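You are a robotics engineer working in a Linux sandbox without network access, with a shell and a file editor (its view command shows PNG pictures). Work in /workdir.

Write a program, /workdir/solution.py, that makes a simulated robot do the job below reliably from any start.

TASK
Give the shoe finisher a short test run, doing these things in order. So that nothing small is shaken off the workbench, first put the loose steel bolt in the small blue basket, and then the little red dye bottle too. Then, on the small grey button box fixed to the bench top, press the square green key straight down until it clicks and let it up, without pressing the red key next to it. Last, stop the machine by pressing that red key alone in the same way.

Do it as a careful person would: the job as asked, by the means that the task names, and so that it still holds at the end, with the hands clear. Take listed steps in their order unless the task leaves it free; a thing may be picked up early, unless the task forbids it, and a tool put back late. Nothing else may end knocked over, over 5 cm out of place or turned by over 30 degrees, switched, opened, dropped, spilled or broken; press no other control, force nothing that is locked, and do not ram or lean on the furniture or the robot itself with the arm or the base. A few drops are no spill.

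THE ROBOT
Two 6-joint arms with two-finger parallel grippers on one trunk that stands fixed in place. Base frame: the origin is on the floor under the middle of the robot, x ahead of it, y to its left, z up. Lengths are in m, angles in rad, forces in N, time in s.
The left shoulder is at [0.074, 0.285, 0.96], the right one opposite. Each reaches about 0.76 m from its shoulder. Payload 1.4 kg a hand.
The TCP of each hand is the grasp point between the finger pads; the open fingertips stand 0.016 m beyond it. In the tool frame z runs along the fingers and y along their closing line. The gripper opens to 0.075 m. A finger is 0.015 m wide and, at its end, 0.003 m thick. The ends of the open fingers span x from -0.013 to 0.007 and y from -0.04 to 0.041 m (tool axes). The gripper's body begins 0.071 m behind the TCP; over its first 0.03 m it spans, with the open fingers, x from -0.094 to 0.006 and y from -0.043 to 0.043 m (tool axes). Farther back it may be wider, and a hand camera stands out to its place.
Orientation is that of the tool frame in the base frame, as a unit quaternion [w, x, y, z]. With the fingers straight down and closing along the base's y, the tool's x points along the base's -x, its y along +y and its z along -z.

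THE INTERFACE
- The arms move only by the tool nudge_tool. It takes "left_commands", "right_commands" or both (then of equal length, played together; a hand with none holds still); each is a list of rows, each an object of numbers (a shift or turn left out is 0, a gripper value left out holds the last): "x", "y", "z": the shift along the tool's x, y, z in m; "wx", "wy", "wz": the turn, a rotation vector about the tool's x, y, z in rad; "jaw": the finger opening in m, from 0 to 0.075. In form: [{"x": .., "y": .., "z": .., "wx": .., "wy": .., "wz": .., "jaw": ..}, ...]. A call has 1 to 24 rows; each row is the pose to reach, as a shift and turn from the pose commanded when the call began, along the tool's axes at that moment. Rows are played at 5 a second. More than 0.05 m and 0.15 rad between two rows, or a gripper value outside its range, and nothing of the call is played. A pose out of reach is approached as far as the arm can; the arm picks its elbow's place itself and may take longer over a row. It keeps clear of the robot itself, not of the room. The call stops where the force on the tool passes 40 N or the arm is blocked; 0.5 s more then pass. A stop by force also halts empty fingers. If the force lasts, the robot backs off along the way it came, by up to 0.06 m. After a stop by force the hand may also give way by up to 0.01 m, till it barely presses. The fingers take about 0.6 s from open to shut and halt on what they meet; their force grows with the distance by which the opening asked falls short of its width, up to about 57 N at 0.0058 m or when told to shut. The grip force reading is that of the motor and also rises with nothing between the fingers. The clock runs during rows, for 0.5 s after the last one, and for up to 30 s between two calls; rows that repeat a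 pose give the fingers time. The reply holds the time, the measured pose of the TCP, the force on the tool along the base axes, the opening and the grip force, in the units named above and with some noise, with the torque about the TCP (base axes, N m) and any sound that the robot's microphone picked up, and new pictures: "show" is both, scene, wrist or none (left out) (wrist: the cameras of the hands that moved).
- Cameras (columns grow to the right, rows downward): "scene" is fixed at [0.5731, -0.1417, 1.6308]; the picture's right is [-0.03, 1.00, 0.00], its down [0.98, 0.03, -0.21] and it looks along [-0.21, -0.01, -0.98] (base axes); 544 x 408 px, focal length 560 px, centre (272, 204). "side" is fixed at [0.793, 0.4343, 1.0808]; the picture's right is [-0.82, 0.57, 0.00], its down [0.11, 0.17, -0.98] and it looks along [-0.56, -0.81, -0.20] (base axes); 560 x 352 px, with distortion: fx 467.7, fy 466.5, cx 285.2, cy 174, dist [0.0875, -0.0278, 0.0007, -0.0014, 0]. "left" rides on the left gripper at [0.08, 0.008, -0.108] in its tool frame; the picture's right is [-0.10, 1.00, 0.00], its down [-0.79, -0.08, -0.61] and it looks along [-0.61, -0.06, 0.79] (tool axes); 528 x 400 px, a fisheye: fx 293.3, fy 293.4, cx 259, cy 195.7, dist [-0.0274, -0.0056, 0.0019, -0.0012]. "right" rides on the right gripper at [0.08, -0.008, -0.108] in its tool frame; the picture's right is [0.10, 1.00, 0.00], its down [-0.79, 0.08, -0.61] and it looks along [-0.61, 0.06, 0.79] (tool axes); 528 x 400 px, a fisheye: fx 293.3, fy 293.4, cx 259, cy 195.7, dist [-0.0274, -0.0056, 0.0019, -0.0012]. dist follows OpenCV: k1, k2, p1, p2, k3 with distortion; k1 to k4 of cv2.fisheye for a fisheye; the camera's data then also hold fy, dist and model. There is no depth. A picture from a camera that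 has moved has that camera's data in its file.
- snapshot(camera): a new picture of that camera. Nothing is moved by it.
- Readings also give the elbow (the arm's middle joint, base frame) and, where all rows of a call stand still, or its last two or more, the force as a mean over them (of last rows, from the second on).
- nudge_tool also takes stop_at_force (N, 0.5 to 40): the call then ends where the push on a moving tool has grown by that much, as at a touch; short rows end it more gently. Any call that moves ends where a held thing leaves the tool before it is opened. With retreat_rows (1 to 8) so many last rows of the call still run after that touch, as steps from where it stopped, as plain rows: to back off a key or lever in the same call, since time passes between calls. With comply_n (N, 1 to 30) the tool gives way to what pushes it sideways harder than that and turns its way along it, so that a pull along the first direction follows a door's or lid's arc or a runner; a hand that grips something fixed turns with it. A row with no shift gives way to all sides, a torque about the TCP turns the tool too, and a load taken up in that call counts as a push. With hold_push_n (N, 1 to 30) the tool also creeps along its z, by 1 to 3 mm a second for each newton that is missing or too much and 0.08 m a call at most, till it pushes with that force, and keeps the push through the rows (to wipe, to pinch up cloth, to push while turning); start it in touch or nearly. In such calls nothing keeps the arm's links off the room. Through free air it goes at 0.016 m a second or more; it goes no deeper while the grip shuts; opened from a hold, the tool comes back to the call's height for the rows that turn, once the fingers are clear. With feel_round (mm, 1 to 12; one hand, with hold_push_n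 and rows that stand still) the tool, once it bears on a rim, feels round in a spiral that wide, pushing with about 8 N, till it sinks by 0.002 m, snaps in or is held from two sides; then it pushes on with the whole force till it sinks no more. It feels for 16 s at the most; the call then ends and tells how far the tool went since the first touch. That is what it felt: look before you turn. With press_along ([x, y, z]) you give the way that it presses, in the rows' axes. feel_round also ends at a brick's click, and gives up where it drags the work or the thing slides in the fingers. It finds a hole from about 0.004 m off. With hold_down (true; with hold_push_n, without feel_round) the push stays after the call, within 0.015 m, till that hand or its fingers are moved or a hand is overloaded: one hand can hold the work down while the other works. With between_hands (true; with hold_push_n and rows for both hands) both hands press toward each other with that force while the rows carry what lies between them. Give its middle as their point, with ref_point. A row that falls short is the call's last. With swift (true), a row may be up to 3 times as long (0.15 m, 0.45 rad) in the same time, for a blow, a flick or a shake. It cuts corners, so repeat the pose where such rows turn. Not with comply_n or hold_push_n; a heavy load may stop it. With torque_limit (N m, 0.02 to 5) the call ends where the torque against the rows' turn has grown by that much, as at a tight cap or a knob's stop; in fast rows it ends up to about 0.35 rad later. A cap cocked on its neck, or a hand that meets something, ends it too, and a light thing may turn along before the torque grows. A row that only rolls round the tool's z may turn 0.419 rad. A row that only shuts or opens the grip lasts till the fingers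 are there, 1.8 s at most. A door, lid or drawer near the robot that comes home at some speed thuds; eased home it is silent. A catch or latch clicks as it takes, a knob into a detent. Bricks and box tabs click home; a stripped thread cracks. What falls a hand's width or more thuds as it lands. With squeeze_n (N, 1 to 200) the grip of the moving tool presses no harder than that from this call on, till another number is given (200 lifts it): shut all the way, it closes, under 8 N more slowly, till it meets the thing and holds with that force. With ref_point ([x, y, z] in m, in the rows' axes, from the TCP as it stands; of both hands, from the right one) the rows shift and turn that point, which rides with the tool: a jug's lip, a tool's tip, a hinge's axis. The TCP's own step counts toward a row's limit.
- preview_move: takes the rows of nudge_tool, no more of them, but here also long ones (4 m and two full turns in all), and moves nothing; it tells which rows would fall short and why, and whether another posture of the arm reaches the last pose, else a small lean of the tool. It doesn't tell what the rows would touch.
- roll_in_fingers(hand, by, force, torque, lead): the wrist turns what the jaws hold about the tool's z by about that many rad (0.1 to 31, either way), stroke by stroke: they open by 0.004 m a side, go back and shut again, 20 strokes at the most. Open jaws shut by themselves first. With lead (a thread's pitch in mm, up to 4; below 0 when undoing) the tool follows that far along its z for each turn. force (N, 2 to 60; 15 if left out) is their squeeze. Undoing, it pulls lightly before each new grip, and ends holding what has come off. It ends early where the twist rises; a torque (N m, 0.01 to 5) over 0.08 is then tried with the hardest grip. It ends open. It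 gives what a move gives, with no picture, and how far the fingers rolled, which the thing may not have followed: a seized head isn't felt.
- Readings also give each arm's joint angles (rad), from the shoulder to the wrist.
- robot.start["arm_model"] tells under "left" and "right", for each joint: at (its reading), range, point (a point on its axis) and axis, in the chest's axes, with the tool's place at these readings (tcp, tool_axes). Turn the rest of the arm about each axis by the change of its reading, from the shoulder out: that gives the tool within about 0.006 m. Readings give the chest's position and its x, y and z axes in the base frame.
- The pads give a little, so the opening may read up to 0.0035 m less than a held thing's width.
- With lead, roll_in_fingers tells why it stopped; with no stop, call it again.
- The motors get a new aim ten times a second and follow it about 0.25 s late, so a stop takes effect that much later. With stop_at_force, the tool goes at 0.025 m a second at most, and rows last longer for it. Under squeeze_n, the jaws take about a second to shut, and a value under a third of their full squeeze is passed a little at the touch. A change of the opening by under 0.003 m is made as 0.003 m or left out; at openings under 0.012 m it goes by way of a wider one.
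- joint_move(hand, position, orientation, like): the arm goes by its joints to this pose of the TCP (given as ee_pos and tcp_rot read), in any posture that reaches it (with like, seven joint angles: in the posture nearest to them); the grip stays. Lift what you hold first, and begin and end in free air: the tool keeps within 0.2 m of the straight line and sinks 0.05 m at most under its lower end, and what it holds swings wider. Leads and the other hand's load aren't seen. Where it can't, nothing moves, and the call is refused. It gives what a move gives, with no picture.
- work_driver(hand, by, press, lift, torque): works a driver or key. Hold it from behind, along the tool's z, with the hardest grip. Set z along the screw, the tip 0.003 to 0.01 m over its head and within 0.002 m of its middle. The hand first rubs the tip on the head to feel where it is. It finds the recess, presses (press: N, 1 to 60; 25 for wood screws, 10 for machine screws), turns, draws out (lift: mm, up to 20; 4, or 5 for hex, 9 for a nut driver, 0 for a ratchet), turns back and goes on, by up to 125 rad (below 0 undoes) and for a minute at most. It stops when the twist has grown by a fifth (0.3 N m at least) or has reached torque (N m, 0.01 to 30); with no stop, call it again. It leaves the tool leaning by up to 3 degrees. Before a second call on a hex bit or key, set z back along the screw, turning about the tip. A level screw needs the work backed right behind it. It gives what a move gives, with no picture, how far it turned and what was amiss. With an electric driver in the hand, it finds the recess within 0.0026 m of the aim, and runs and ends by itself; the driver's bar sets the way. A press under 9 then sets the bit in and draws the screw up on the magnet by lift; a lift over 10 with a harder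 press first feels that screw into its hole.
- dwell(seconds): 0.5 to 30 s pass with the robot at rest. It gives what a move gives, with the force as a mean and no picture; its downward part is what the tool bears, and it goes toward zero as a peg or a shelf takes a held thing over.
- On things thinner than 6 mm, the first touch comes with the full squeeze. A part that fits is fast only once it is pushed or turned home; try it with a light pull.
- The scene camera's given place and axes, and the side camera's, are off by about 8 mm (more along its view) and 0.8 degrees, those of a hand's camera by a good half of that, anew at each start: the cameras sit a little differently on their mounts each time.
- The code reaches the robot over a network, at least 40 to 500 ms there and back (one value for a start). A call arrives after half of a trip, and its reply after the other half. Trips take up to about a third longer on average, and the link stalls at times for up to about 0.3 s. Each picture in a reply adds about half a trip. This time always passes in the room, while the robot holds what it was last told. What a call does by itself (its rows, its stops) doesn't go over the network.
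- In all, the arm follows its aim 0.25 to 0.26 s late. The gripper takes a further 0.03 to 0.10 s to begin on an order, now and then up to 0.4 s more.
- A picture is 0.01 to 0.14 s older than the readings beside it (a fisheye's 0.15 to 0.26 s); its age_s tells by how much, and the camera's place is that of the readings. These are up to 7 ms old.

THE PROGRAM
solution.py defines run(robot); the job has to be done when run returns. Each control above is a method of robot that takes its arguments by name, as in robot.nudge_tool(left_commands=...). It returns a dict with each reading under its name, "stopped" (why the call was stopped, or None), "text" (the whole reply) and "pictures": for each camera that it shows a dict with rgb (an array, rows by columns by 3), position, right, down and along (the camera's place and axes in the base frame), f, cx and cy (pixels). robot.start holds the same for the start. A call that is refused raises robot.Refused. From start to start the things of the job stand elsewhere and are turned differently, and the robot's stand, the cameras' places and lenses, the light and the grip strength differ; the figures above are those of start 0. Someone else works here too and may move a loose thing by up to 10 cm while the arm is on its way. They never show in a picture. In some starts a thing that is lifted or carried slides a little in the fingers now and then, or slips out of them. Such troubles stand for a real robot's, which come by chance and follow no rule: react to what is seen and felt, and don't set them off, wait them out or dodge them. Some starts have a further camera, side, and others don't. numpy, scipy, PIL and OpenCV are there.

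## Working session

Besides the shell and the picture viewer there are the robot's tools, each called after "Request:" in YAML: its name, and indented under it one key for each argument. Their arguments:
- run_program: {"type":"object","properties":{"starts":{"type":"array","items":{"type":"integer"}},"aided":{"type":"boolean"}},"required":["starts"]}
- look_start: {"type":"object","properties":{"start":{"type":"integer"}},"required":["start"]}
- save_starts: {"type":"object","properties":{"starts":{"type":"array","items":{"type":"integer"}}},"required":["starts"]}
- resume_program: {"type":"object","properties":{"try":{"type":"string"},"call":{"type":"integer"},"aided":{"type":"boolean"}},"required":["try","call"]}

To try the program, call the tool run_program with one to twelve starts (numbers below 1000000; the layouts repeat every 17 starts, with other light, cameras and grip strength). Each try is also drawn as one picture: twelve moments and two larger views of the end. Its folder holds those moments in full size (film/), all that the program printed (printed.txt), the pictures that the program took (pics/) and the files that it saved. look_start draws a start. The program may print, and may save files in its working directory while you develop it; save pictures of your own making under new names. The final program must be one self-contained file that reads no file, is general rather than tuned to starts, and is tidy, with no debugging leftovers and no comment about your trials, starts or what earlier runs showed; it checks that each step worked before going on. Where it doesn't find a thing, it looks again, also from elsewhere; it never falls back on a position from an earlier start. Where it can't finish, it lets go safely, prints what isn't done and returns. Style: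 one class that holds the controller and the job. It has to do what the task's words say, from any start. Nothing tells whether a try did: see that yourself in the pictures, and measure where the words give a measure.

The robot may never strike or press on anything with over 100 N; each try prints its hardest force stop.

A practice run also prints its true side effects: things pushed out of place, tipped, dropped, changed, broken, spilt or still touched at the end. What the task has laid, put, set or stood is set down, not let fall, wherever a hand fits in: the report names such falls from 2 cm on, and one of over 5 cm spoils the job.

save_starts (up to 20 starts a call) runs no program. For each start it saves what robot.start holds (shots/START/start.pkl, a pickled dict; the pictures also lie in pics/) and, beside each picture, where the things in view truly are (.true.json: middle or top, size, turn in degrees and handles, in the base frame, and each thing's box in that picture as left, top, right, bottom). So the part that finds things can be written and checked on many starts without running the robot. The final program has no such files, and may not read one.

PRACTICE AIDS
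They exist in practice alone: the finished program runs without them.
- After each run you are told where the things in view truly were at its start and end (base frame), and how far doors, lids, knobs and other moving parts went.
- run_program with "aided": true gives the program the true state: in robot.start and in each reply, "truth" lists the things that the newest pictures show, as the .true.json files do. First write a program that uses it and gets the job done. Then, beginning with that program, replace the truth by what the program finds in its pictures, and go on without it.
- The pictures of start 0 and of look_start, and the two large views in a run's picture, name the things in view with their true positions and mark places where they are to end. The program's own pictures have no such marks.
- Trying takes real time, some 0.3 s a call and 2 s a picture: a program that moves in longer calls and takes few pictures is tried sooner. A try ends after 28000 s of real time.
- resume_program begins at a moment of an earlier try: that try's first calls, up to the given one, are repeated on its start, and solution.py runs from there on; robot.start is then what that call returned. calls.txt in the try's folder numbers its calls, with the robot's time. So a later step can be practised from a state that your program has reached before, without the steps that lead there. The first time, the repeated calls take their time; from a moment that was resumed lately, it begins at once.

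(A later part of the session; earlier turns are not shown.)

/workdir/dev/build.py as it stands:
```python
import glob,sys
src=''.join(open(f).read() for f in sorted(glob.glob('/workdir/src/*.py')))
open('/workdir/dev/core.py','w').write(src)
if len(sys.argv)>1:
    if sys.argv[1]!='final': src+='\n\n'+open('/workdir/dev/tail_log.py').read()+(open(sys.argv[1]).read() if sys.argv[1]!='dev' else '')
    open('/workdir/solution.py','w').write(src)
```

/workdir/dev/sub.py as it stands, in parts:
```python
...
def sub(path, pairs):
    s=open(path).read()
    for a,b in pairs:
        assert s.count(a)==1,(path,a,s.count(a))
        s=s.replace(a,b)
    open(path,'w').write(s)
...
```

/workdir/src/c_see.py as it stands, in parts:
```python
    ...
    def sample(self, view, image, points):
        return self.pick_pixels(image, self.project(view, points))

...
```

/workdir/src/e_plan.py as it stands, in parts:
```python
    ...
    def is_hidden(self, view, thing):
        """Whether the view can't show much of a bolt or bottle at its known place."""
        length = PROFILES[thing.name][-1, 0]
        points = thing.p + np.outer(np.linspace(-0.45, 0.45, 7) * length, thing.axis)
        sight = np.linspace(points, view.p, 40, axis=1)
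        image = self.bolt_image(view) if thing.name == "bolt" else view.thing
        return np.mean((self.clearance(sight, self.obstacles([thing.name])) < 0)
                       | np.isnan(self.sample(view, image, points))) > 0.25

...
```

```bash
cd /workdir && python - <<'E'
import sys; sys.path.insert(0,'dev')
from sub import sub
sub('src/e_plan.py',[("np.isnan(self.sample(view, image, points))) > 0.25","np.isnan(self.sample(view, image, points[None])[0])) > 0.25")])
E
python dev/build.py dev; cat dev/sub.py; cat dev/replay.py | head -40
```

```text
import os; os.chdir('/workdir')
def sub(path, pairs):
    s=open(path).read()
    for a,b in pairs:
        assert s.count(a)==1,(path,a,s.count(a))
        s=s.replace(a,b)
    open(path,'w').write(s)
def block(path,start,end,new):
    s=open(path).read(); i=s.index(start); j=s.index(end,i+1) if end else len(s)
    open(path,'w').write(s[:i]+new+s[j:])
"""load a run's logged views for offline work"""
import sys,pickle,json,glob,re; sys.path.insert(0,'/workdir/dev')
from core import *
np.set_printoptions(linewidth=200,suppress=True,precision=1)
def pic(f):
    d=json.load(open(f[:-4]+'.json')); d['rgb']=cv2.imread(f)[...,::-1].copy(); return d
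def load(run):
    d=f'/workdir/runs/{run}'; V=pickle.load(open(d+'/views.pkl','rb'))
    fs=sorted(f for f in glob.glob(d+'/pics/*.png') if not re.search(r'/000_',f))
    sc=[f for f in fs if 'scene' in f]; wr=[f for f in fs if 'scene' not in f]
    J=FinisherTestRun.__new__(FinisherTestRun); J.random=np.random.default_rng(0); J.bench=V[0]['bench']; J.keys=V[0]['keys']; J.things={}; J.missed={n:[] for n in SEEN}
    J.make_map(J.make_view(pic(sc[0])))
    for v,f in zip(V,wr): v['file']=f
    def view(v):
        w=J.make_view(pic(v['file'])); w.p,w.R=v['p'].copy(),v['R'].copy(); p,R=v['tool']
        J.things={k:x and Record(**x) for k,x in v['things'].items()}
        for side in (-1,1):
            finger=(FINGER_OUTLINE+[0,v['gap']/2,0])*[1,side,1]; hidden=cv2.dilate(J.cover(w,p+finger@R.T),disk(3))>0
            w.thing[hidden]=w.red[hidden]=w.blue[hidden]=w.key_red[hidden]=w.key_green[hidden]=np.nan
        return w
    return J,V,view,[J.make_view(pic(f)) for f in sc]
```

Request:
run_program:
  starts: [22]
  aided: true

```text
start 22: the program ran to its end; ended at 179 s after 95 calls; force stops 0; side effects: none; picture: runs/013_start22/film.png
truly, at the start (base frame, m): bolt middle [0.519, -0.095, 0.746], turned -40.0 degrees; small basket middle [0.438, -0.212, 0.777], turned -114.0 degrees; small dye bottle middle [0.52, 0.001, 0.776], turned 90.0 degrees; green bench button middle [0.609, -0.093, 0.793], slid to -0.0 (shut 0.0, open 0.005); red bench button middle [0.609, -0.147, 0.793], slid to -0.0 (shut 0.0, open 0.005); bottle cap middle [0.52, 0.001, 0.808], turned 90.0 degrees; red isolator switch middle [0.645, -0.249, 0.84], turned to 90.0 degrees (shut 0.0, open 90.0); top narrow drawer middle [0.451, -0.145, 0.601],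 slid to 0.0 (shut 0.0, open 0.27); shoe finisher plug middle [0.745, -0.255, 0.85], turned -180.0 degrees
truly, at the end (base frame, m): bolt middle [0.461, -0.232, 0.75], turned -126.0 degrees; small basket middle [0.438, -0.212, 0.777], turned -114.0 degrees; small dye bottle middle [0.424, -0.198, 0.78], turned 125.0 degrees; green bench button middle [0.609, -0.093, 0.793], slid to -0.0 (shut 0.0, open 0.005); red bench button middle [0.609, -0.147, 0.793], slid to -0.0 (shut 0.0, open 0.005); bottle cap middle [0.424, -0.198, 0.812], turned 125.0 degrees; red isolator switch middle [0.645, -0.249, 0.84], turned to 90.0 degrees (shut 0.0, open 90.0); horsehair shoe brush middle [0.638, 0.528, 0.76], turned -180.0 degrees; polish tin lid middle [0.645, 0.34, 0.756], turned -90.0 degrees
truly, parts that move: green bench button slides from 0 (shut) to 5 (open) mm: -0 at the start, -0 to 5 on the way, -0 at the end; red bench button slides from 0 (shut) to 5 (open) mm: -0 at the start, -0 to 5 on the way, -0 at the end; red isolator switch turns from 0 (shut) to 90 (open) degrees: 90 at the start, 90 to 90 on the way, 90 at the end; top narrow drawer slides from 0 (shut) to 270 (open) mm: 0 at the start, 0 to 0 on the way, 0 at the end; sole heel turns from 0 (shut) to 50 (open) degrees: 0 at the start, 0 to 0 on the way, 0 at the end; sole waist turns from 0 (shut) to 50 (open) degrees: -0 at the start, -0 to -0 on the way, -0 at the end; second narrow drawer slides from 0 (shut) to 270 (open) mm: 0 at the start, 0 to 0 on the way, 0 at the end; sole ball turns from 0 (shut) to 50 (open) degrees: 0 at the start, 0 to 0 on the way, 0 at the end
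Trying again: the bolt is not where it was.
```

```bash
cd /workdir && python dev/summ.py 013 && cat runs/013_start22/log.txt | cut -c1-190
```

```text
013_start22 |18 PICK bolt r0.8 no-bolt <pick the bolt is not where it was> |31 SEARCH bolt |34 PICK bolt r3.5 #20FAIL hid #22FAIL hid #25FAIL gap6.6 |57 PLACE right r1.8 |83 PICK bottle r0.4 gap25.5 |102 PLACE right r0.2 |131 PRESS_KEY green r0.6 !77 click |153 PRESS_KEY red r0.5 !90 click |176 WITHDRAW |179.2 cpu 15
   0.0 SURVEY
   3.2   #1 move l [250.  419.9 243.4] err [-0.5 -0.2 -3.2] 0.5d Fz -1.7 gap 75.0
   5.6   #2 move r [ 250.  -420.1  243.4] err [1.8 0.8 1.1] 0.4d Fz 1.4 gap 75.0
   9.8   #4 move l [374.3  14.2 210. ] err [ 2.5 -0.5  3.9] 0.4d Fz -1.7 gap 75.0
   9.8 mount [ 2.  -0.5 -9.6] bench 0.760
   9.8   #5 look l cc 0.84  d [-11.4  -5.4  11.8] tip 206.2
  14.5   #6 move l [250.  419.9 239.6] err [ 2.  -0.5  0.8] 0.3d Fz -1.8 gap 75.0
  17.7   #7 move r [ 364.  -106.7  210. ] err [-0.9 -4.1 -3.6] 0.6d Fz -2.1 gap 75.0
  17.7 mount [-1.5 -4.4  2.8] bench 0.760
  17.7   #8 look r cc 0.81  d [ -7.8 -17.   16.1] tip 204.8
  17.7   find basket 3 0.94 [ 429.  -225.8] 156  
  17.7   find bolt 3 0.96 [ 511.3 -107.9] 49  
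  17.7   find bottle 3 0.80 [510.9 -12.4] -20 up 
  17.7 PICK bolt
  17.7 APPROACH bolt right cost 0.8 [49.3 11.5 -5.7] [0. 0. 0.] 0.03
  22.4   #9 move r [ 495.8 -115.   165. ] err [2.4 1.1 2.6] 0.4d Fz -1.6 gap 30.3
  22.4   #10 look r cc 0.77  d [-1.1  0.7 -0.7] tip 148.3
  22.4   find bolt 1 0.91 [ 511.3 -107.2] 51  off 0.7
  25.9   #11 move r [ 508.5 -109.    42.6] err [-0.5  2.2  0.9] 0.1d Fz 1.7 gap 30.3
  25.9   #12 look r cc 0.64  d [ 0.9 -4.4  0.7] tip 25.5
  25.9   find bolt 1 NONE
  25.9 EXC pick the bolt is not where it was
  28.8   #13 move r [ 508.9 -111.3   91. ] err [ 0.3 -0.8 -4.2] 0.2d Fz -1.7 gap 30.3
  30.8   #14 move r [ 501.3 -114.9  165. ] err [0.3 0.6 4.1] 0.3d Fz -0.3 gap 30.3
  30.8 SEARCH bolt
  34.4   #15 move r [ 250.  -420.1  239.6] err [0.7 0.4 3. ] 0.7d Fz 2.7 gap 30.3
  34.4   find basket 1 0.95 [ 429.3 -225.5] 156  off 0.4
  34.4   find bolt 1 0.96 [569.7 -41.7] 45  
  34.4 PICK bolt
  34.4 APPROACH bolt right cost 3.5 [45.2 47.6 -5.7] [0. 0. 0.] 0.018
  39.8   #17 move r [520.9 -82.8 165. ] err [-0.3 -6.7 -3.2] 0.7d Fz -0.6 gap 18.3
  39.8   #18 look r cc 0.81  d [-0.1  1.1 -3.3] tip 141.2
  39.8   find bolt 1 0.48 [569.1 -40.6] 45  off 1.2
  43.3   #19 move r [562.5 -46.4  40.9] err [-0.2  3.7  0.8] 0.4d Fz 0.3 gap 18.3
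  43.3   #20 look r cc 0.00 FAIL d [0. 0. 0.] tip 24.6
  43.3   HIDDEN bolt
  45.4   #21 move r [562.5 -46.4  40.9] err [2.1 2.9 1.7] 0.7d Fz -0.7 gap 18.3
  45.4   #22 look r cc 0.50 FAIL d [0. 0. 0.] tip 25.5
  45.4   HIDDEN bolt
  48.3   #23 move r [562.5 -46.4  17.1] err [-0.4  0.9  0.4] 0.1d push 0 F [-0.6, 0.0, 1.5] dq [-1.6  0.6  1.4 -2.5 -0.6 -3.3] gap 18.3
  49.9   #24 move r [562.5 -46.4  12.1] err [0.5 1.5 3.3] 0.2d push 0 F [-0.8, -0.4, 3.4] dq [-2.   5.5  2.5 -4.2 -0.8 -3. ] gap 18.3
  49.9   #25 look r cc 0.00 FAIL d [0. 0. 0.] tip -1.7
  52.1   #26 jaw 0.0 gap 0.0066 39.8
  54.9   #27 move r [562.9 -44.5  91. ] err [ 1.1 -0.8 -2.7] 0.2d Fz -2.7 gap 6.6
  56.8   #28 move r [537.7 -65.9 165. ] err [0.3 0.6 2.2] 0.5d Fz -1.0 gap 6.6
  56.8 PLACE right
  56.8 APPROACH basket right cost 1.8 [-37.9  24.8  -0.5] [-26.6   7.1  -5.2] None
  63.1   #29 move r [ 440.5 -234.2  165. ] err [-1.8  2.1  1.5] 0.9d Fz 0.1 gap 6.6
  63.1   #30 look r cc 0.80  d [-3.4  3.9  2.4] tip 151.2
  63.1   find basket 1 0.52 [ 427.7 -225.2] 157  off 1.6
  65.8   #31 move r [ 447.2 -240.6  116.5] err [ 0.6 -1.1  2. ] 0.5d Fz 1.3 gap 6.6
  65.8   #32 look r cc 0.77  d [ 0.2 -0.5  1.3] tip 102.2
  65.8   find basket 1 0.51 [ 428.  -225.9] 157  off 0.8
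  69.0   #33 move r [ 447.7 -241.2   60.7] err [-0.5 -1.3 -0.4] 0.4d Fz 1.8 gap 6.6
  69.0   #34 look r cc 0.70  d [-0.2 -0.3  0.4] tip 43.1
  71.5   #35 move r [ 447.7 -241.2   38.7] err [-0.6 -0.3 -1.5] 0.2d push 0 F [1.5, 0.3, 2.0] dq [ 1.3 -1.7 -4.2  6.   2.8  3. ] gap 6.6
  71.5   #36 look r cc 0.68  d [-0.   0.1  0.3] tip 20.0
  73.5   #37 jaw 0.014 gap 0.0135 0.1
  76.1   #38 move r [ 447.7 -241.2   68.7] err [-0.   0.7  0.2] 0.4d Fz -1.5 gap 13.5
  77.9   #39 move r [ 447.6 -240.6   91. ] err [ 0.4 -1.   0.3] 0.4d Fz -2.6 gap 13.5
  79.9   #40 move r [ 434.7 -230.4  165. ] err [0.2 1.3 1.6] 0.4d Fz -2.2 gap 13.5
  79.9   #41 look r cc 0.80  d [ 0.2 -1.1 -2.2] tip 147.0
  83.2   #42 move r [ 250.  -420.1  239.6] err [-0.6 -0.6  6.8] 1.2d Fz 0.7 gap 13.5
  83.2   find basket 2 0.95 [ 428.3 -225.8] 156  off 0.2
  83.2   find bolt 2 0.89 [ 450.9 -244.4] 321  off 2.2
  83.2 PICK bottle
  83.2 APPROACH bottle right cost 0.4 [30.  23.5  0. ] [0. 0. 0.] 0.054
  88.0   #44 move r [495.  -21.5 165. ] err [-0.9 -4.1 -2.6] 0.2d Fz -1.5 gap 53.7
  88.0   #45 look r cc 0.75  d [ 5.1 -3.2 -1.1] tip 143.1
  88.0   find bottle 1 0.79 [510.8 -11. ] -2 up off 1.4
  90.9   #46 move r [506.2 -13.7 102.5] err [1.5 2.6 2.4] 0.3d Fz 2.2 gap 53.7
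  90.9   #47 look r cc 0.73  d [-0.2 -1.9 -0. ] tip 87.2
  90.9   find bottle 1 0.72 [509.5 -12.6] -17 up off 2.1
  93.8   #48 move r [504.9 -15.2  57.5] err [-1.5  0.4 -6. ] 0.7d Fz 2.4 gap 53.7
  93.8   #49 look r cc 0.60  d [-0.  -1.1  0.3] tip 34.2
  97.5   #50 jaw 0.0 gap 0.0255 16.5
 100.3   #51 move r [503.1 -16.9 135. ] err [ -1.2  -1.5 -10.8] 1.2d Fz -2.8 gap 25.5
 101.9   #52 move r [497.9 -19.9 165. ] err [ 0.3 -0.2 -0.4] 0.5d Fz -2.8 gap 25.5
 101.9 PLACE right
 101.9 APPROACH basket right cost 0.2 [65.5 22.6  0. ] [21.2 -3.8 -2.1] None
 106.4   #53 move r [ 404.9 -226.   165. ] err [-0.9 -0.7  4.2] 1.1d Fz 0.3 gap 25.5
 106.4   #54 look r cc 0.80  d [-3.5 11.6  2.9] tip 154.6
 106.4   find basket 1 0.47 [ 428.2 -225.8] 157  off 0.0
 108.8   #55 move r [ 407.3 -220.9  135.6] err [-4.   1.5 -1.7] 0.8d Fz 0.5 gap 25.5
 108.8   #56 look r cc 0.80  d [-0.3 -0.4  0.8] tip 117.1
 108.8   find basket 1 0.42 [ 427.6 -224.5] 156  off 1.4
 111.0   #57 move r [ 406.7 -219.3  135.6] err [-0.5 -0.7 -0.5] 0.4d Fz -1.4 gap 25.5
 111.0   #58 look r cc 0.80  d [ 0.6 -1.6 -0.3] tip 117.3
 111.0   find basket 1 0.48 [ 429.3 -223.3] 156  off 2.1
 114.2   #59 move r [ 408.4 -218.2   74.6] err [1.5 0.  3.1] 0.5d Fz 1.7 gap 25.5
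 114.2   #60 look r cc 0.68  d [ 0.5 -1.4  0.7] tip 61.0
 116.9   #61 move r [ 408.4 -218.2   52.6] err [-0.2  0.1 -0.1] 0.3d push 0 F [-1.1, -0.2, 3.0] dq [-1.8 -2.6  4.8 -6.9 -2.9  1.6] gap 25.5
 118.5   #62 move r [ 408.4 -218.2   47.6] err [3.  0.3 4.5] 0.5d push 0 F [-2.4, -1.0, 4.9] dq [-0.1  7.4  9.9 -9.1 -2.7 -0.5] gap 25.5
 118.5   #63 look r cc 0.74  d [-0.1 -0.   0.9] tip 35.5
 120.8   #64 jaw 0.033 gap 0.0324 0.2
 123.3   #65 move r [ 408.4 -218.2   82.6] err [ 2.1 -0.5  0.7] 0.4d Fz -2.2 gap 32.4
 124.9   #66 move r [ 410.5 -218.7   91. ] err [ 0.4 -0.1 -1.3] 0.2d Fz -2.1 gap 32.4
 126.9   #67 move r [ 404.1 -232.2  165. ] err [-0.6  0.4  1.1] 0.5d Fz -3.1 gap 32.4
 126.9   #68 look r cc 0.79  d [-0.7  3.5 -2. ] tip 146.5
 130.7   #69 move r [ 250.  -420.1  239.6] err [-1.5  0.2  3.1] 0.5d Fz -2.9 gap 32.4
 130.7   find basket 2 0.95 [ 428.7 -226. ] 156  off 2.7
 130.7   find bottle 2 0.60 [ 414.  -209.8] 1 up off 3.7
 130.7 PRESS_KEY green
 130.7 APPROACH green right cost 0.6 [22.9 31.7  0. ]
 135.9   #71 move r [ 573.7 -116.2  165. ] err [ 2.1 -0.5  1.1] 0.5d Fz -1.9 gap 0.0
 135.9   #72 look r cc 0.72  d [ 1.5 -6.8 -2.1] tip 146.5
 135.9   keys 0.70 [ 0.6  0.4 -0.7]
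 138.8   #73 move r [ 594.  -107.7   87.5] err [-3.  -1.7 -2.5] 0.9d Fz 1.6 gap 0.0
 138.8   #74 look r cc 0.81  d [ 0.7 -2.4 -1.3] tip 66.5
 138.8   keys 0.92 [ 1.  -0.3 -0.7]
 140.9   #75 move r [ 594.  -107.7   87.5] err [2.7 1.2 0.1] 0.6d Fz 1.3 gap 0.0
 140.9   #76 look r cc 0.80  d [ 0.8 -0.5 -1.3] tip 69.0
 140.9   keys 0.97 [ 0.6 -0.4 -0.8]
 145.5    !! 77 nudge_tool None click
 145.5   #77 move r [ 594.  -107.7   68.5] err [-3.4  0.5 -4.2] 0.5d push 9 F [-3.4, -0.5, 11.8] dq [-2.7 65.1 20.9 30.   1.1 -0.9] gap 0.0
 147.9   #78 move r [ 594.  -107.7   73.5] err [ 0.4 -0.4  1.2] 0.4d push 0 F [7.2, 2.3, -0.4] dq [  0.7   7.3 -11.8  11.3  -0.8  -0.4] gap 0.0
 149.8   #79 move r [ 594.  -107.7   87.5] err [-0.5  1.2 -2.5] 0.4d Fz -2.0 gap 0.0
 151.3   #80 move r [ 593.4 -106.5   91. ] err [-0.5  0.  -1.9] 0.2d Fz -3.0 gap 0.0
 153.4   #81 move r [ 574.1 -114.7  165. ] err [-0.7 -2.1  1.3] 0.3d Fz -2.0 gap 0.0
 153.4 PRESS_KEY red
 153.4 APPROACH red right cost 0.5 [11.5 27.8  0. ]
 155.9   #82 move r [ 576.3 -164.4  165. ] err [-0.1  3.1  5.2] 0.7d Fz 0.1 gap 0.0
 155.9   #83 look r cc 0.70  d [-0.9  6.6  1. ] tip 153.8
 155.9   keys 0.68 [ 0.9  0.6 -1.4]
 159.0   #84 move r [ 595.1 -160.6   87.7] err [-1.1 -2.2 -0.6] 0.2d Fz 0.7 gap 0.0
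 159.0   #85 look r cc 0.69  d [ 0.4 -2.2 -1.7] tip 68.0
 159.0   keys 0.97 [ 0.5  0.1 -0.6]
 161.1   #86 move r [ 595.1 -160.6   87.7] err [-1.4 -1.6 -3.2] 0.5d Fz 0.6 gap 0.0
 161.1   #87 look r cc 0.70  d [ 1.6 -2.7 -0.5] tip 66.5
 161.1   keys 0.97 [ 0.6  0.4 -1. ]
 163.3   #88 move r [ 595.1 -160.6   87.7] err [1.1 1.1 0.9] 0.2d Fz -0.5 gap 0.0
 163.3   #89 look r cc 0.70  d [ 0.7  0.3 -1.2] tip 70.0
 163.3   keys 0.97 [ 0.7  0.3 -1.2]
 167.8    !! 90 nudge_tool None click
 167.8   #90 move r [ 595.1 -160.6   68.7] err [-2.7 -1.2 -3.3] 1.0d push 9 F [-0.3, -0.1, 12.4] dq [ 0.3 53.5 44.3  1.1 -4.7  2.3] gap 0.0
 170.2   #91 move r [ 595.1 -160.6   73.7] err [1.6 0.7 2.7] 0.2d push 0 F [-3.1, -0.8, -0.9] dq [ -1.1  -7.1  24.6 -18.6  -3.3  -1.7] gap 0.0
 171.9   #92 move r [ 595.1 -160.6   87.7] err [-0.  -0.6 -3.7] 0.6d Fz -1.7 gap 0.0
 173.5   #93 move r [ 595.1 -161.3   91. ] err [ 1.9 -0.7  2.3] 0.3d Fz -2.8 gap 0.0
 175.5   #94 move r [ 577.5 -164.7  165. ] err [-0.3 -0.7 -0.9] 0.2d Fz -1.8 gap 0.0
 175.5 WITHDRAW
 179.2   #95 move r [ 250.  -420.1  239.6] err [ 0.5 -1.1  6.1] 1.2d Fz 1.3 gap 0.0
 179.2 cpu 15
```

Request:
run_program:
  starts: [51,14,15,9,4,16,61,62]
  aided: true

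```text
start 51: the program ran to its end; ended at 179 s after 85 calls; force stops 0; side effects: none; picture: runs/014_start51/film.png
truly, at the start (base frame, m): bolt middle [0.468, -0.122, 0.746], turned 93.0 degrees; small basket middle [0.415, -0.241, 0.777], turned -107.0 degrees; small dye bottle middle [0.52, -0.064, 0.776], turned 90.0 degrees; green bench button middle [0.609, -0.093, 0.793], slid to -0.0 (shut 0.0, open 0.005); red bench button middle [0.609, -0.147, 0.793], slid to -0.0 (shut 0.0, open 0.005); bottle cap middle [0.52, -0.064, 0.808], turned 90.0 degrees; red isolator switch middle [0.645, -0.249, 0.84], turned to 90.0 degrees (shut 0.0, open 90.0); top narrow drawer middle [0.451, -0.145, 0.601], slid to 0.0 (shut 0.0, open 0.27)
truly, at the end (base frame, m): bolt middle [0.384, -0.235, 0.75], turned 59.0 degrees; small basket middle [0.414, -0.249, 0.777], turned -112.0 degrees; small dye bottle middle [0.428, -0.258, 0.78], turned 159.0 degrees; green bench button middle [0.609, -0.093, 0.793], slid to -0.0 (shut 0.0, open 0.005); red bench button middle [0.609, -0.147, 0.793], slid to -0.0 (shut 0.0, open 0.005); bottle cap middle [0.428, -0.258, 0.812], turned 159.0 degrees
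truly, parts that move: green bench button slides from 0 (shut) to 5 (open) mm: -0 at the start, -0 to 5 on the way, -0 at the end; red bench button slides from 0 (shut) to 5 (open) mm: -0 at the start, -0 to 5 on the way, -0 at the end; red isolator switch turns from 0 (shut) to 90 (open) degrees: 90 at the start, 90 to 90 on the way, 90 at the end; top narrow drawer slides from 0 (shut) to 270 (open) mm: 0 at the start, 0 to 0 on the way, 0 at the end; sole heel turns from 0 (shut) to 50 (open) degrees: 0 at the start, 0 to 0 on the way, 0 at the end; second narrow drawer slides from 0 (shut) to 270 (open) mm: 0 at the start, 0 to 0 on the way, 0 at the end; sole waist turns from 0 (shut) to 50 (open) degrees: -0 at the start, -0 to -0 on the way, -0 at the end; small spray bottle trigger turns from 0 (shut) to 20 (open) degrees: -0 at the start, -0 to -0 on the way, -0 at the end

start 14: the program ran to its end; ended at 173 s after 85 calls; force stops 0; side effects: none; picture: runs/014_start14/film.png
truly, at the start (base frame, m): bolt middle [0.392, 0.237, 0.746], turned -15.0 degrees; small basket middle [0.506, 0.011, 0.777], turned -34.0 degrees; small dye bottle middle [0.57, 0.314, 0.776], turned 90.0 degrees; green bench button middle [0.659, 0.007, 0.793], slid to -0.0 (shut 0.0, open 0.005); red bench button middle [0.659, -0.047, 0.793], slid to -0.0 (shut 0.0, open 0.005); bottle cap middle [0.57, 0.314, 0.808], turned 90.0 degrees
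truly, at the end (base frame, m): bolt middle [0.502, -0.012, 0.75], turned -25.0 degrees; small basket middle [0.504, 0.013, 0.777], turned -33.0 degrees; small dye bottle middle [0.523, 0.032, 0.78], turned 0.0 degrees; green bench button middle [0.659, 0.007, 0.793], slid to -0.0 (shut 0.0, open 0.005); red bench button middle [0.659, -0.047, 0.793], slid to -0.0 (shut 0.0, open 0.005)
truly, parts that move: green bench button slides from 0 (shut) to 5 (open) mm: -0 at the start, -0 to 5 on the way, -0 at the end; red bench button slides from 0 (shut) to 5 (open) mm: -0 at the start, -0 to 5 on the way, -0 at the end; red isolator switch turns from 0 (shut) to 90 (open) degrees: 90 at the start, 90 to 90 on the way, 90 at the end; top narrow drawer slides from 0 (shut) to 270 (open) mm: 0 at the start, 0 to 0 on the way, 0 at the end; second narrow drawer slides from 0 (shut) to 270 (open) mm: 0 at the start, 0 to 0 on the way, 0 at the end; sole heel turns from 0 (shut) to 50 (open) degrees: 0 at the start, 0 to 0 on the way, 0 at the end; sole waist turns from 0 (shut) to 50 (open) degrees: -0 at the start, -0 to -0 on the way, -0 at the end; sole ball turns from 0 (shut) to 50 (open) degrees: 0 at the start, 0 to 0 on the way, 0 at the end

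start 15: the program ran to its end; ended at 161 s after 95 calls; force stops 0; side effects: none; picture: runs/014_start15/film.png
truly, at the start (base frame, m): bolt middle [0.469, -0.061, 0.746], turned -18.0 degrees; small basket middle [0.533, -0.111, 0.777], turned -1.0 degrees; small dye bottle middle [0.485, 0.03, 0.776], turned 90.0 degrees; green bench button middle [0.609, -0.093, 0.793], slid to -0.0 (shut 0.0, open 0.005); red bench button middle [0.609, -0.147, 0.793], slid to -0.0 (shut 0.0, open 0.005); bottle cap middle [0.485, 0.03, 0.808], turned 90.0 degrees; red isolator switch middle [0.645, -0.249, 0.84], turned to 90.0 degrees (shut 0.0, open 90.0)
truly, at the end (base frame, m): bolt middle [0.54, -0.092, 0.75], turned -156.0 degrees; small basket middle [0.534, -0.064, 0.777], turned -4.0 degrees; small dye bottle middle [0.552, -0.044, 0.78], turned 115.0 degrees; green bench button middle [0.609, -0.093, 0.793], slid to -0.0 (shut 0.0, open 0.005); red bench button middle [0.609, -0.147, 0.793], slid to -0.0 (shut 0.0, open 0.005); red isolator switch middle [0.645, -0.249, 0.84], turned to 90.0 degrees (shut 0.0, open 90.0)
truly, parts that move: green bench button slides from 0 (shut) to 5 (open) mm: -0 at the start, -0 to 5 on the way, -0 at the end; red bench button slides from 0 (shut) to 5 (open) mm: -0 at the start, -0 to 5 on the way, -0 at the end; red isolator switch turns from 0 (shut) to 90 (open) degrees: 90 at the start, 90 to 90 on the way, 90 at the end; top narrow drawer slides from 0 (shut) to 270 (open) mm: 0 at the start, 0 to 0 on the way, 0 at the end; sole heel turns from 0 (shut) to 50 (open) degrees: 0 at the start, 0 to 0 on the way, 0 at the end; sole waist turns from 0 (shut) to 50 (open) degrees: -0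 at the start, -0 to -0 on the way, -0 at the end; second narrow drawer slides from 0 (shut) to 270 (open) mm: 0 at the start, 0 to 0 on the way, 0 at the end; sole ball turns from 0 (shut) to 50 (open) degrees: 0 at the start, 0 to 0 on the way, 0 at the end
Trying again: the basket has moved.

start 9: the program ran to its end; ended at 260 s after 136 calls; force stops 0; side effects: none; picture: runs/014_start9/film.png
truly, at the start (base frame, m): bolt middle [0.479, 0.121, 0.746], turned 176.0 degrees; small basket middle [0.516, 0.015, 0.777], turned -120.0 degrees; small dye bottle middle [0.52, 0.208, 0.776], turned 90.0 degrees; green bench button middle [0.609, -0.043, 0.793], slid to -0.0 (shut 0.0, open 0.005); red bench button middle [0.609, -0.097, 0.793], slid to -0.0 (shut 0.0, open 0.005); bottle cap middle [0.52, 0.208, 0.808], turned 90.0 degrees; red isolator switch middle [0.645, -0.199, 0.84], turned to 90.0 degrees (shut 0.0, open 90.0); top narrow drawer middle [0.451, -0.095, 0.601], slid to 0.0 (shut 0.0, open 0.27)
truly, at the end (base frame, m): bolt middle [0.476, 0.004, 0.75], turned 48.0 degrees; small basket middle [0.514, 0.013, 0.777], turned -113.0 degrees; small dye bottle middle [0.511, 0.023, 0.757], turned 53.0 degrees; green bench button middle [0.609, -0.043, 0.793], slid to -0.0 (shut 0.0, open 0.005); red bench button middle [0.609, -0.097, 0.793], slid to -0.0 (shut 0.0, open 0.005)
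truly, parts that move: green bench button slides from 0 (shut) to 5 (open) mm: -0 at the start, -0 to 5 on the way, -0 at the end; red bench button slides from 0 (shut) to 5 (open) mm: -0 at the start, -0 to 5 on the way, -0 at the end; red isolator switch turns from 0 (shut) to 90 (open) degrees: 90 at the start, 90 to 90 on the way, 90 at the end; top narrow drawer slides from 0 (shut) to 270 (open) mm: 0 at the start, 0 to 0 on the way, 0 at the end; sole heel turns from 0 (shut) to 50 (open) degrees: 0 at the start, 0 to 0 on the way, 0 at the end; sole waist turns from 0 (shut) to 50 (open) degrees: -0 at the start, -0 to -0 on the way, -0 at the end; sole ball turns from 0 (shut) to 50 (open) degrees: 0 at the start, 0 to 0 on the way, 0 at the end; second narrow drawer slides from 0 (shut) to 270 (open) mm: 0 at the start, 0 to 0 on the way, 0 at the end
Trying again: the hand has touched too early.
Trying again: the hand has touched too early.
Trying again: the bottle does not get down into the basket.
Trying again: the hand has touched too early.
Trying again: the basket has moved.

start 4: the program ran to its end; ended at 164 s after 96 calls; force stops 0; side effects: none; picture: runs/014_start4/film.png
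truly, at the start (base frame, m): bolt middle [0.472, 0.147, 0.746], turned 20.0 degrees; small basket middle [0.421, -0.147, 0.777], turned -121.0 degrees; small dye bottle middle [0.52, 0.157, 0.776], turned 90.0 degrees; green bench button middle [0.609, -0.093, 0.793], slid to -0.0 (shut 0.0, open 0.005); red bench button middle [0.609, -0.147, 0.793], slid to -0.0 (shut 0.0, open 0.005); bottle cap middle [0.52, 0.157, 0.808], turned 90.0 degrees; horsehair shoe brush middle [0.638, 0.528, 0.76], turned -180.0 degrees
truly, at the end (base frame, m): bolt middle [0.402, -0.139, 0.75], turned 42.0 degrees; small basket middle [0.421, -0.147, 0.777], turned -121.0 degrees; small dye bottle middle [0.439, -0.162, 0.78], turned 58.0 degrees; green bench button middle [0.609, -0.093, 0.793], slid to -0.0 (shut 0.0, open 0.005); red bench button middle [0.609, -0.147, 0.793], slid to -0.0 (shut 0.0, open 0.005); bottle cap middle [0.439, -0.162, 0.812], turned 58.0 degrees
truly, parts that move: green bench button slides from 0 (shut) to 5 (open) mm: -0 at the start, -0 to 5 on the way, -0 at the end; red bench button slides from 0 (shut) to 5 (open) mm: -0 at the start, -0 to 5 on the way, -0 at the end; top narrow drawer slides from 0 (shut) to 270 (open) mm: 0 at the start, 0 to 0 on the way, 0 at the end; red isolator switch turns from 0 (shut) to 90 (open) degrees: 90 at the start, 90 to 90 on the way, 90 at the end; sole waist turns from 0 (shut) to 50 (open) degrees: -0 at the start, -0 to -0 on the way, -0 at the end; sole ball turns from 0 (shut) to 50 (open) degrees: 0 at the start, 0 to 0 on the way, 0 at the end; sole heel turns from 0 (shut) to 50 (open) degrees: 0 at the start, 0 to 0 on the way, 0 at the end; sole toe turns from 0 (shut) to 50 (open)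 degrees: -0 at the start, -0 to -0 on the way, -0 at the end
Trying again: the bottle has left the fingers.

start 16: the program ran to its end; ended at 178 s after 83 calls; force stops 0; side effects: none; picture: runs/014_start16/film.png
truly, at the start (base frame, m): bolt middle [0.328, 0.044, 0.746], turned 142.0 degrees; small basket middle [0.457, -0.112, 0.777], turned 141.0 degrees; small dye bottle middle [0.513, 0.08, 0.776], turned 90.0 degrees; green bench button middle [0.559, -0.043, 0.793], slid to -0.0 (shut 0.0, open 0.005); red bench button middle [0.559, -0.097, 0.793], slid to -0.0 (shut 0.0, open 0.005); bottle cap middle [0.513, 0.08, 0.808], turned 90.0 degrees; red isolator switch middle [0.595, -0.199, 0.84], turned to 90.0 degrees (shut 0.0, open 90.0); top narrow drawer middle [0.401, -0.095, 0.601], slid to 0.0 (shut 0.0, open 0.27); sanding block middle [0.64, 0.17, 0.755], turned 95.0 degrees
truly, at the end (base frame, m): bolt middle [0.486, -0.09, 0.75], turned -131.0 degrees; small basket middle [0.457, -0.112, 0.777], turned 141.0 degrees; small dye bottle middle [0.457, -0.107, 0.78], turned 20.0 degrees; green bench button middle [0.559, -0.043, 0.793], slid to -0.0 (shut 0.0, open 0.005); red bench button middle [0.559, -0.097, 0.793], slid to -0.0 (shut 0.0, open 0.005); bottle cap middle [0.457, -0.107, 0.812], turned 20.0 degrees; polish tin lid middle [0.595, 0.39, 0.756], turned -90.0 degrees
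truly, parts that move: green bench button slides from 0 (shut) to 5 (open) mm: -0 at the start, -0 to 5 on the way, -0 at the end; red bench button slides from 0 (shut) to 5 (open) mm: -0 at the start, -0 to 5 on the way, -0 at the end; red isolator switch turns from 0 (shut) to 90 (open) degrees: 90 at the start, 90 to 90 on the way, 90 at the end; top narrow drawer slides from 0 (shut) to 270 (open) mm: 0 at the start, 0 to 0 on the way, 0 at the end; sole heel turns from 0 (shut) to 50 (open) degrees: 0 at the start, 0 to 0 on the way, 0 at the end; sole waist turns from 0 (shut) to 50 (open) degrees: -0 at the start, -0 to -0 on the way, -0 at the end; sole ball turns from 0 (shut) to 50 (open) degrees: 0 at the start, 0 to 0 on the way, 0 at the end; sole heel turns from 0 (shut) to 50 (open) degrees: 0 at the start, 0 to 0 on the way, 0 at the end

start 61: the program ran to its end; ended at 161 s after 91 calls; force stops 0; side effects: none; picture: runs/014_start61/film.png
truly, at the start (base frame, m): bolt middle [0.418, 0.082, 0.746], turned -23.0 degrees; small basket middle [0.352, -0.122, 0.777], turned 130.0 degrees; small dye bottle middle [0.47, 0.124, 0.776], turned 90.0 degrees; green bench button middle [0.559, -0.043, 0.793], slid to -0.0 (shut 0.0, open 0.005); red bench button middle [0.559, -0.097, 0.793], slid to -0.0 (shut 0.0, open 0.005); bottle cap middle [0.47, 0.124, 0.808], turned 90.0 degrees; red isolator switch middle [0.595, -0.199, 0.84], turned to 90.0 degrees (shut 0.0, open 90.0); polish tin lid middle [0.595, 0.39, 0.756], turned -90.0 degrees; horsehair shoe brush middle [0.588, 0.578, 0.76], turned -180.0 degrees; scouring sponge middle [0.605, 0.495, 0.756]; polish tin middle [0.595, 0.39, 0.749], turned -90.0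 degrees; top narrow drawer middle [0.401, -0.095, 0.601], slid to 0.0 (shut 0.0, open 0.27)
truly, at the end (base frame, m): bolt middle [0.37, -0.102, 0.75], turned -2.0 degrees; small basket middle [0.35, -0.119, 0.777], turned 132.0 degrees; small dye bottle middle [0.332, -0.129, 0.78], turned 11.0 degrees; green bench button middle [0.559, -0.043, 0.793], slid to -0.0 (shut 0.0, open 0.005); red bench button middle [0.559, -0.097, 0.793], slid to -0.0 (shut 0.0, open 0.005); bottle cap middle [0.332, -0.129, 0.812], turned 11.0 degrees; polish tin lid middle [0.595, 0.39, 0.756], turned -90.0 degrees; red isolator switch middle [0.595, -0.199, 0.84], turned to 90.0 degrees (shut 0.0, open 90.0); polish tin middle [0.595, 0.39, 0.749], turned -90.0 degrees; scouring sponge middle [0.605, 0.495, 0.756]; horsehair shoe brush middle [0.588, 0.578, 0.76], turned -180.0 degrees
truly, parts that move: green bench button slides from 0 (shut) to 5 (open) mm: -0 at the start, -0 to 5 on the way, -0 at the end; red bench button slides from 0 (shut) to 5 (open) mm: -0 at the start, -0 to 5 on the way, -0 at the end; red isolator switch turns from 0 (shut) to 90 (open) degrees: 90 at the start, 90 to 90 on the way, 90 at the end; top narrow drawer slides from 0 (shut) to 270 (open) mm: 0 at the start, 0 to 0 on the way, 0 at the end; sole heel turns from 0 (shut) to 50 (open) degrees: 0 at the start, 0 to 0 on the way, 0 at the end; sole waist turns from 0 (shut) to 50 (open) degrees: -0 at the start, -0 to -0 on the way, -0 at the end; sole ball turns from 0 (shut) to 50 (open) degrees: 0 at the start, 0 to 0 on the way, 0 at the end; second narrow drawer slides from 0 (shut) to 270 (open) mm: 0 at the start, 0 to 0 on the way, 0 at the end

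start 62: the program ran to its end; ended at 216 s after 116 calls; force stops 0; side effects: none; picture: runs/014_start62/film.png
truly, at the start (base frame, m): bolt middle [0.347, 0.268, 0.746], turned -93.0 degrees; small basket middle [0.33, -0.117, 0.777], turned -119.0 degrees; small dye bottle middle [0.47, 0.188, 0.776], turned 90.0 degrees; green bench button middle [0.559, -0.093, 0.793], slid to -0.0 (shut 0.0, open 0.005); red bench button middle [0.559, -0.147, 0.793], slid to -0.0 (shut 0.0, open 0.005); bottle cap middle [0.47, 0.188, 0.808], turned 90.0 degrees; red isolator switch middle [0.595, -0.249, 0.84], turned to 90.0 degrees (shut 0.0, open 90.0); sanding block middle [0.64, 0.12, 0.755], turned 95.0 degrees; polish tin lid middle [0.595, 0.34, 0.756], turned -90.0 degrees; top narrow drawer middle [0.401, -0.145, 0.601], slid to 0.0 (shut 0.0, open 0.27); polish tin middle [0.595, 0.34, 0.749], turned -90.0 degrees
truly, at the end (base frame, m): bolt middle [0.31, -0.101, 0.75], turned -114.0 degrees; small basket middle [0.33, -0.117, 0.777], turned -119.0 degrees; small dye bottle middle [0.351, -0.122, 0.78], turned 24.0 degrees; green bench button middle [0.559, -0.093, 0.793], slid to -0.0 (shut 0.0, open 0.005); red bench button middle [0.559, -0.147, 0.793], slid to -0.0 (shut 0.0, open 0.005); bottle cap middle [0.351, -0.122, 0.812], turned 24.0 degrees; red isolator switch middle [0.595, -0.249, 0.84], turned to 90.0 degrees (shut 0.0, open 90.0); polish tin lid middle [0.595, 0.34, 0.756], turned -90.0 degrees; horsehair shoe brush middle [0.588, 0.528, 0.76], turned -180.0 degrees; scouring sponge middle [0.605, 0.445, 0.756]; polish tin middle [0.595, 0.34, 0.749], turned -90.0 degrees
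truly, parts that move: green bench button slides from 0 (shut) to 5 (open) mm: -0 at the start, -0 to 5 on the way, -0 at the end; red bench button slides from 0 (shut) to 5 (open) mm: -0 at the start, -0 to 5 on the way, -0 at the end; red isolator switch turns from 0 (shut) to 90 (open) degrees: 90 at the start, 90 to 90 on the way, 90 at the end; top narrow drawer slides from 0 (shut) to 270 (open) mm: 0 at the start, 0 to 0 on the way, 0 at the end; sole heel turns from 0 (shut) to 50 (open) degrees: 0 at the start, 0 to 0 on the way, 0 at the end; sole waist turns from 0 (shut) to 50 (open) degrees: -0 at the start, -0 to -0 on the way, -0 at the end; sole ball turns from 0 (shut) to 50 (open) degrees: 0 at the start, 0 to 0 on the way, 0 at the end; small spray bottle trigger turns from 0 (shut) to 20 (open) degrees: -0 at the start, -0 to -0 on the way, -0 at the end
Trying again: the bolt is not where it was.
```

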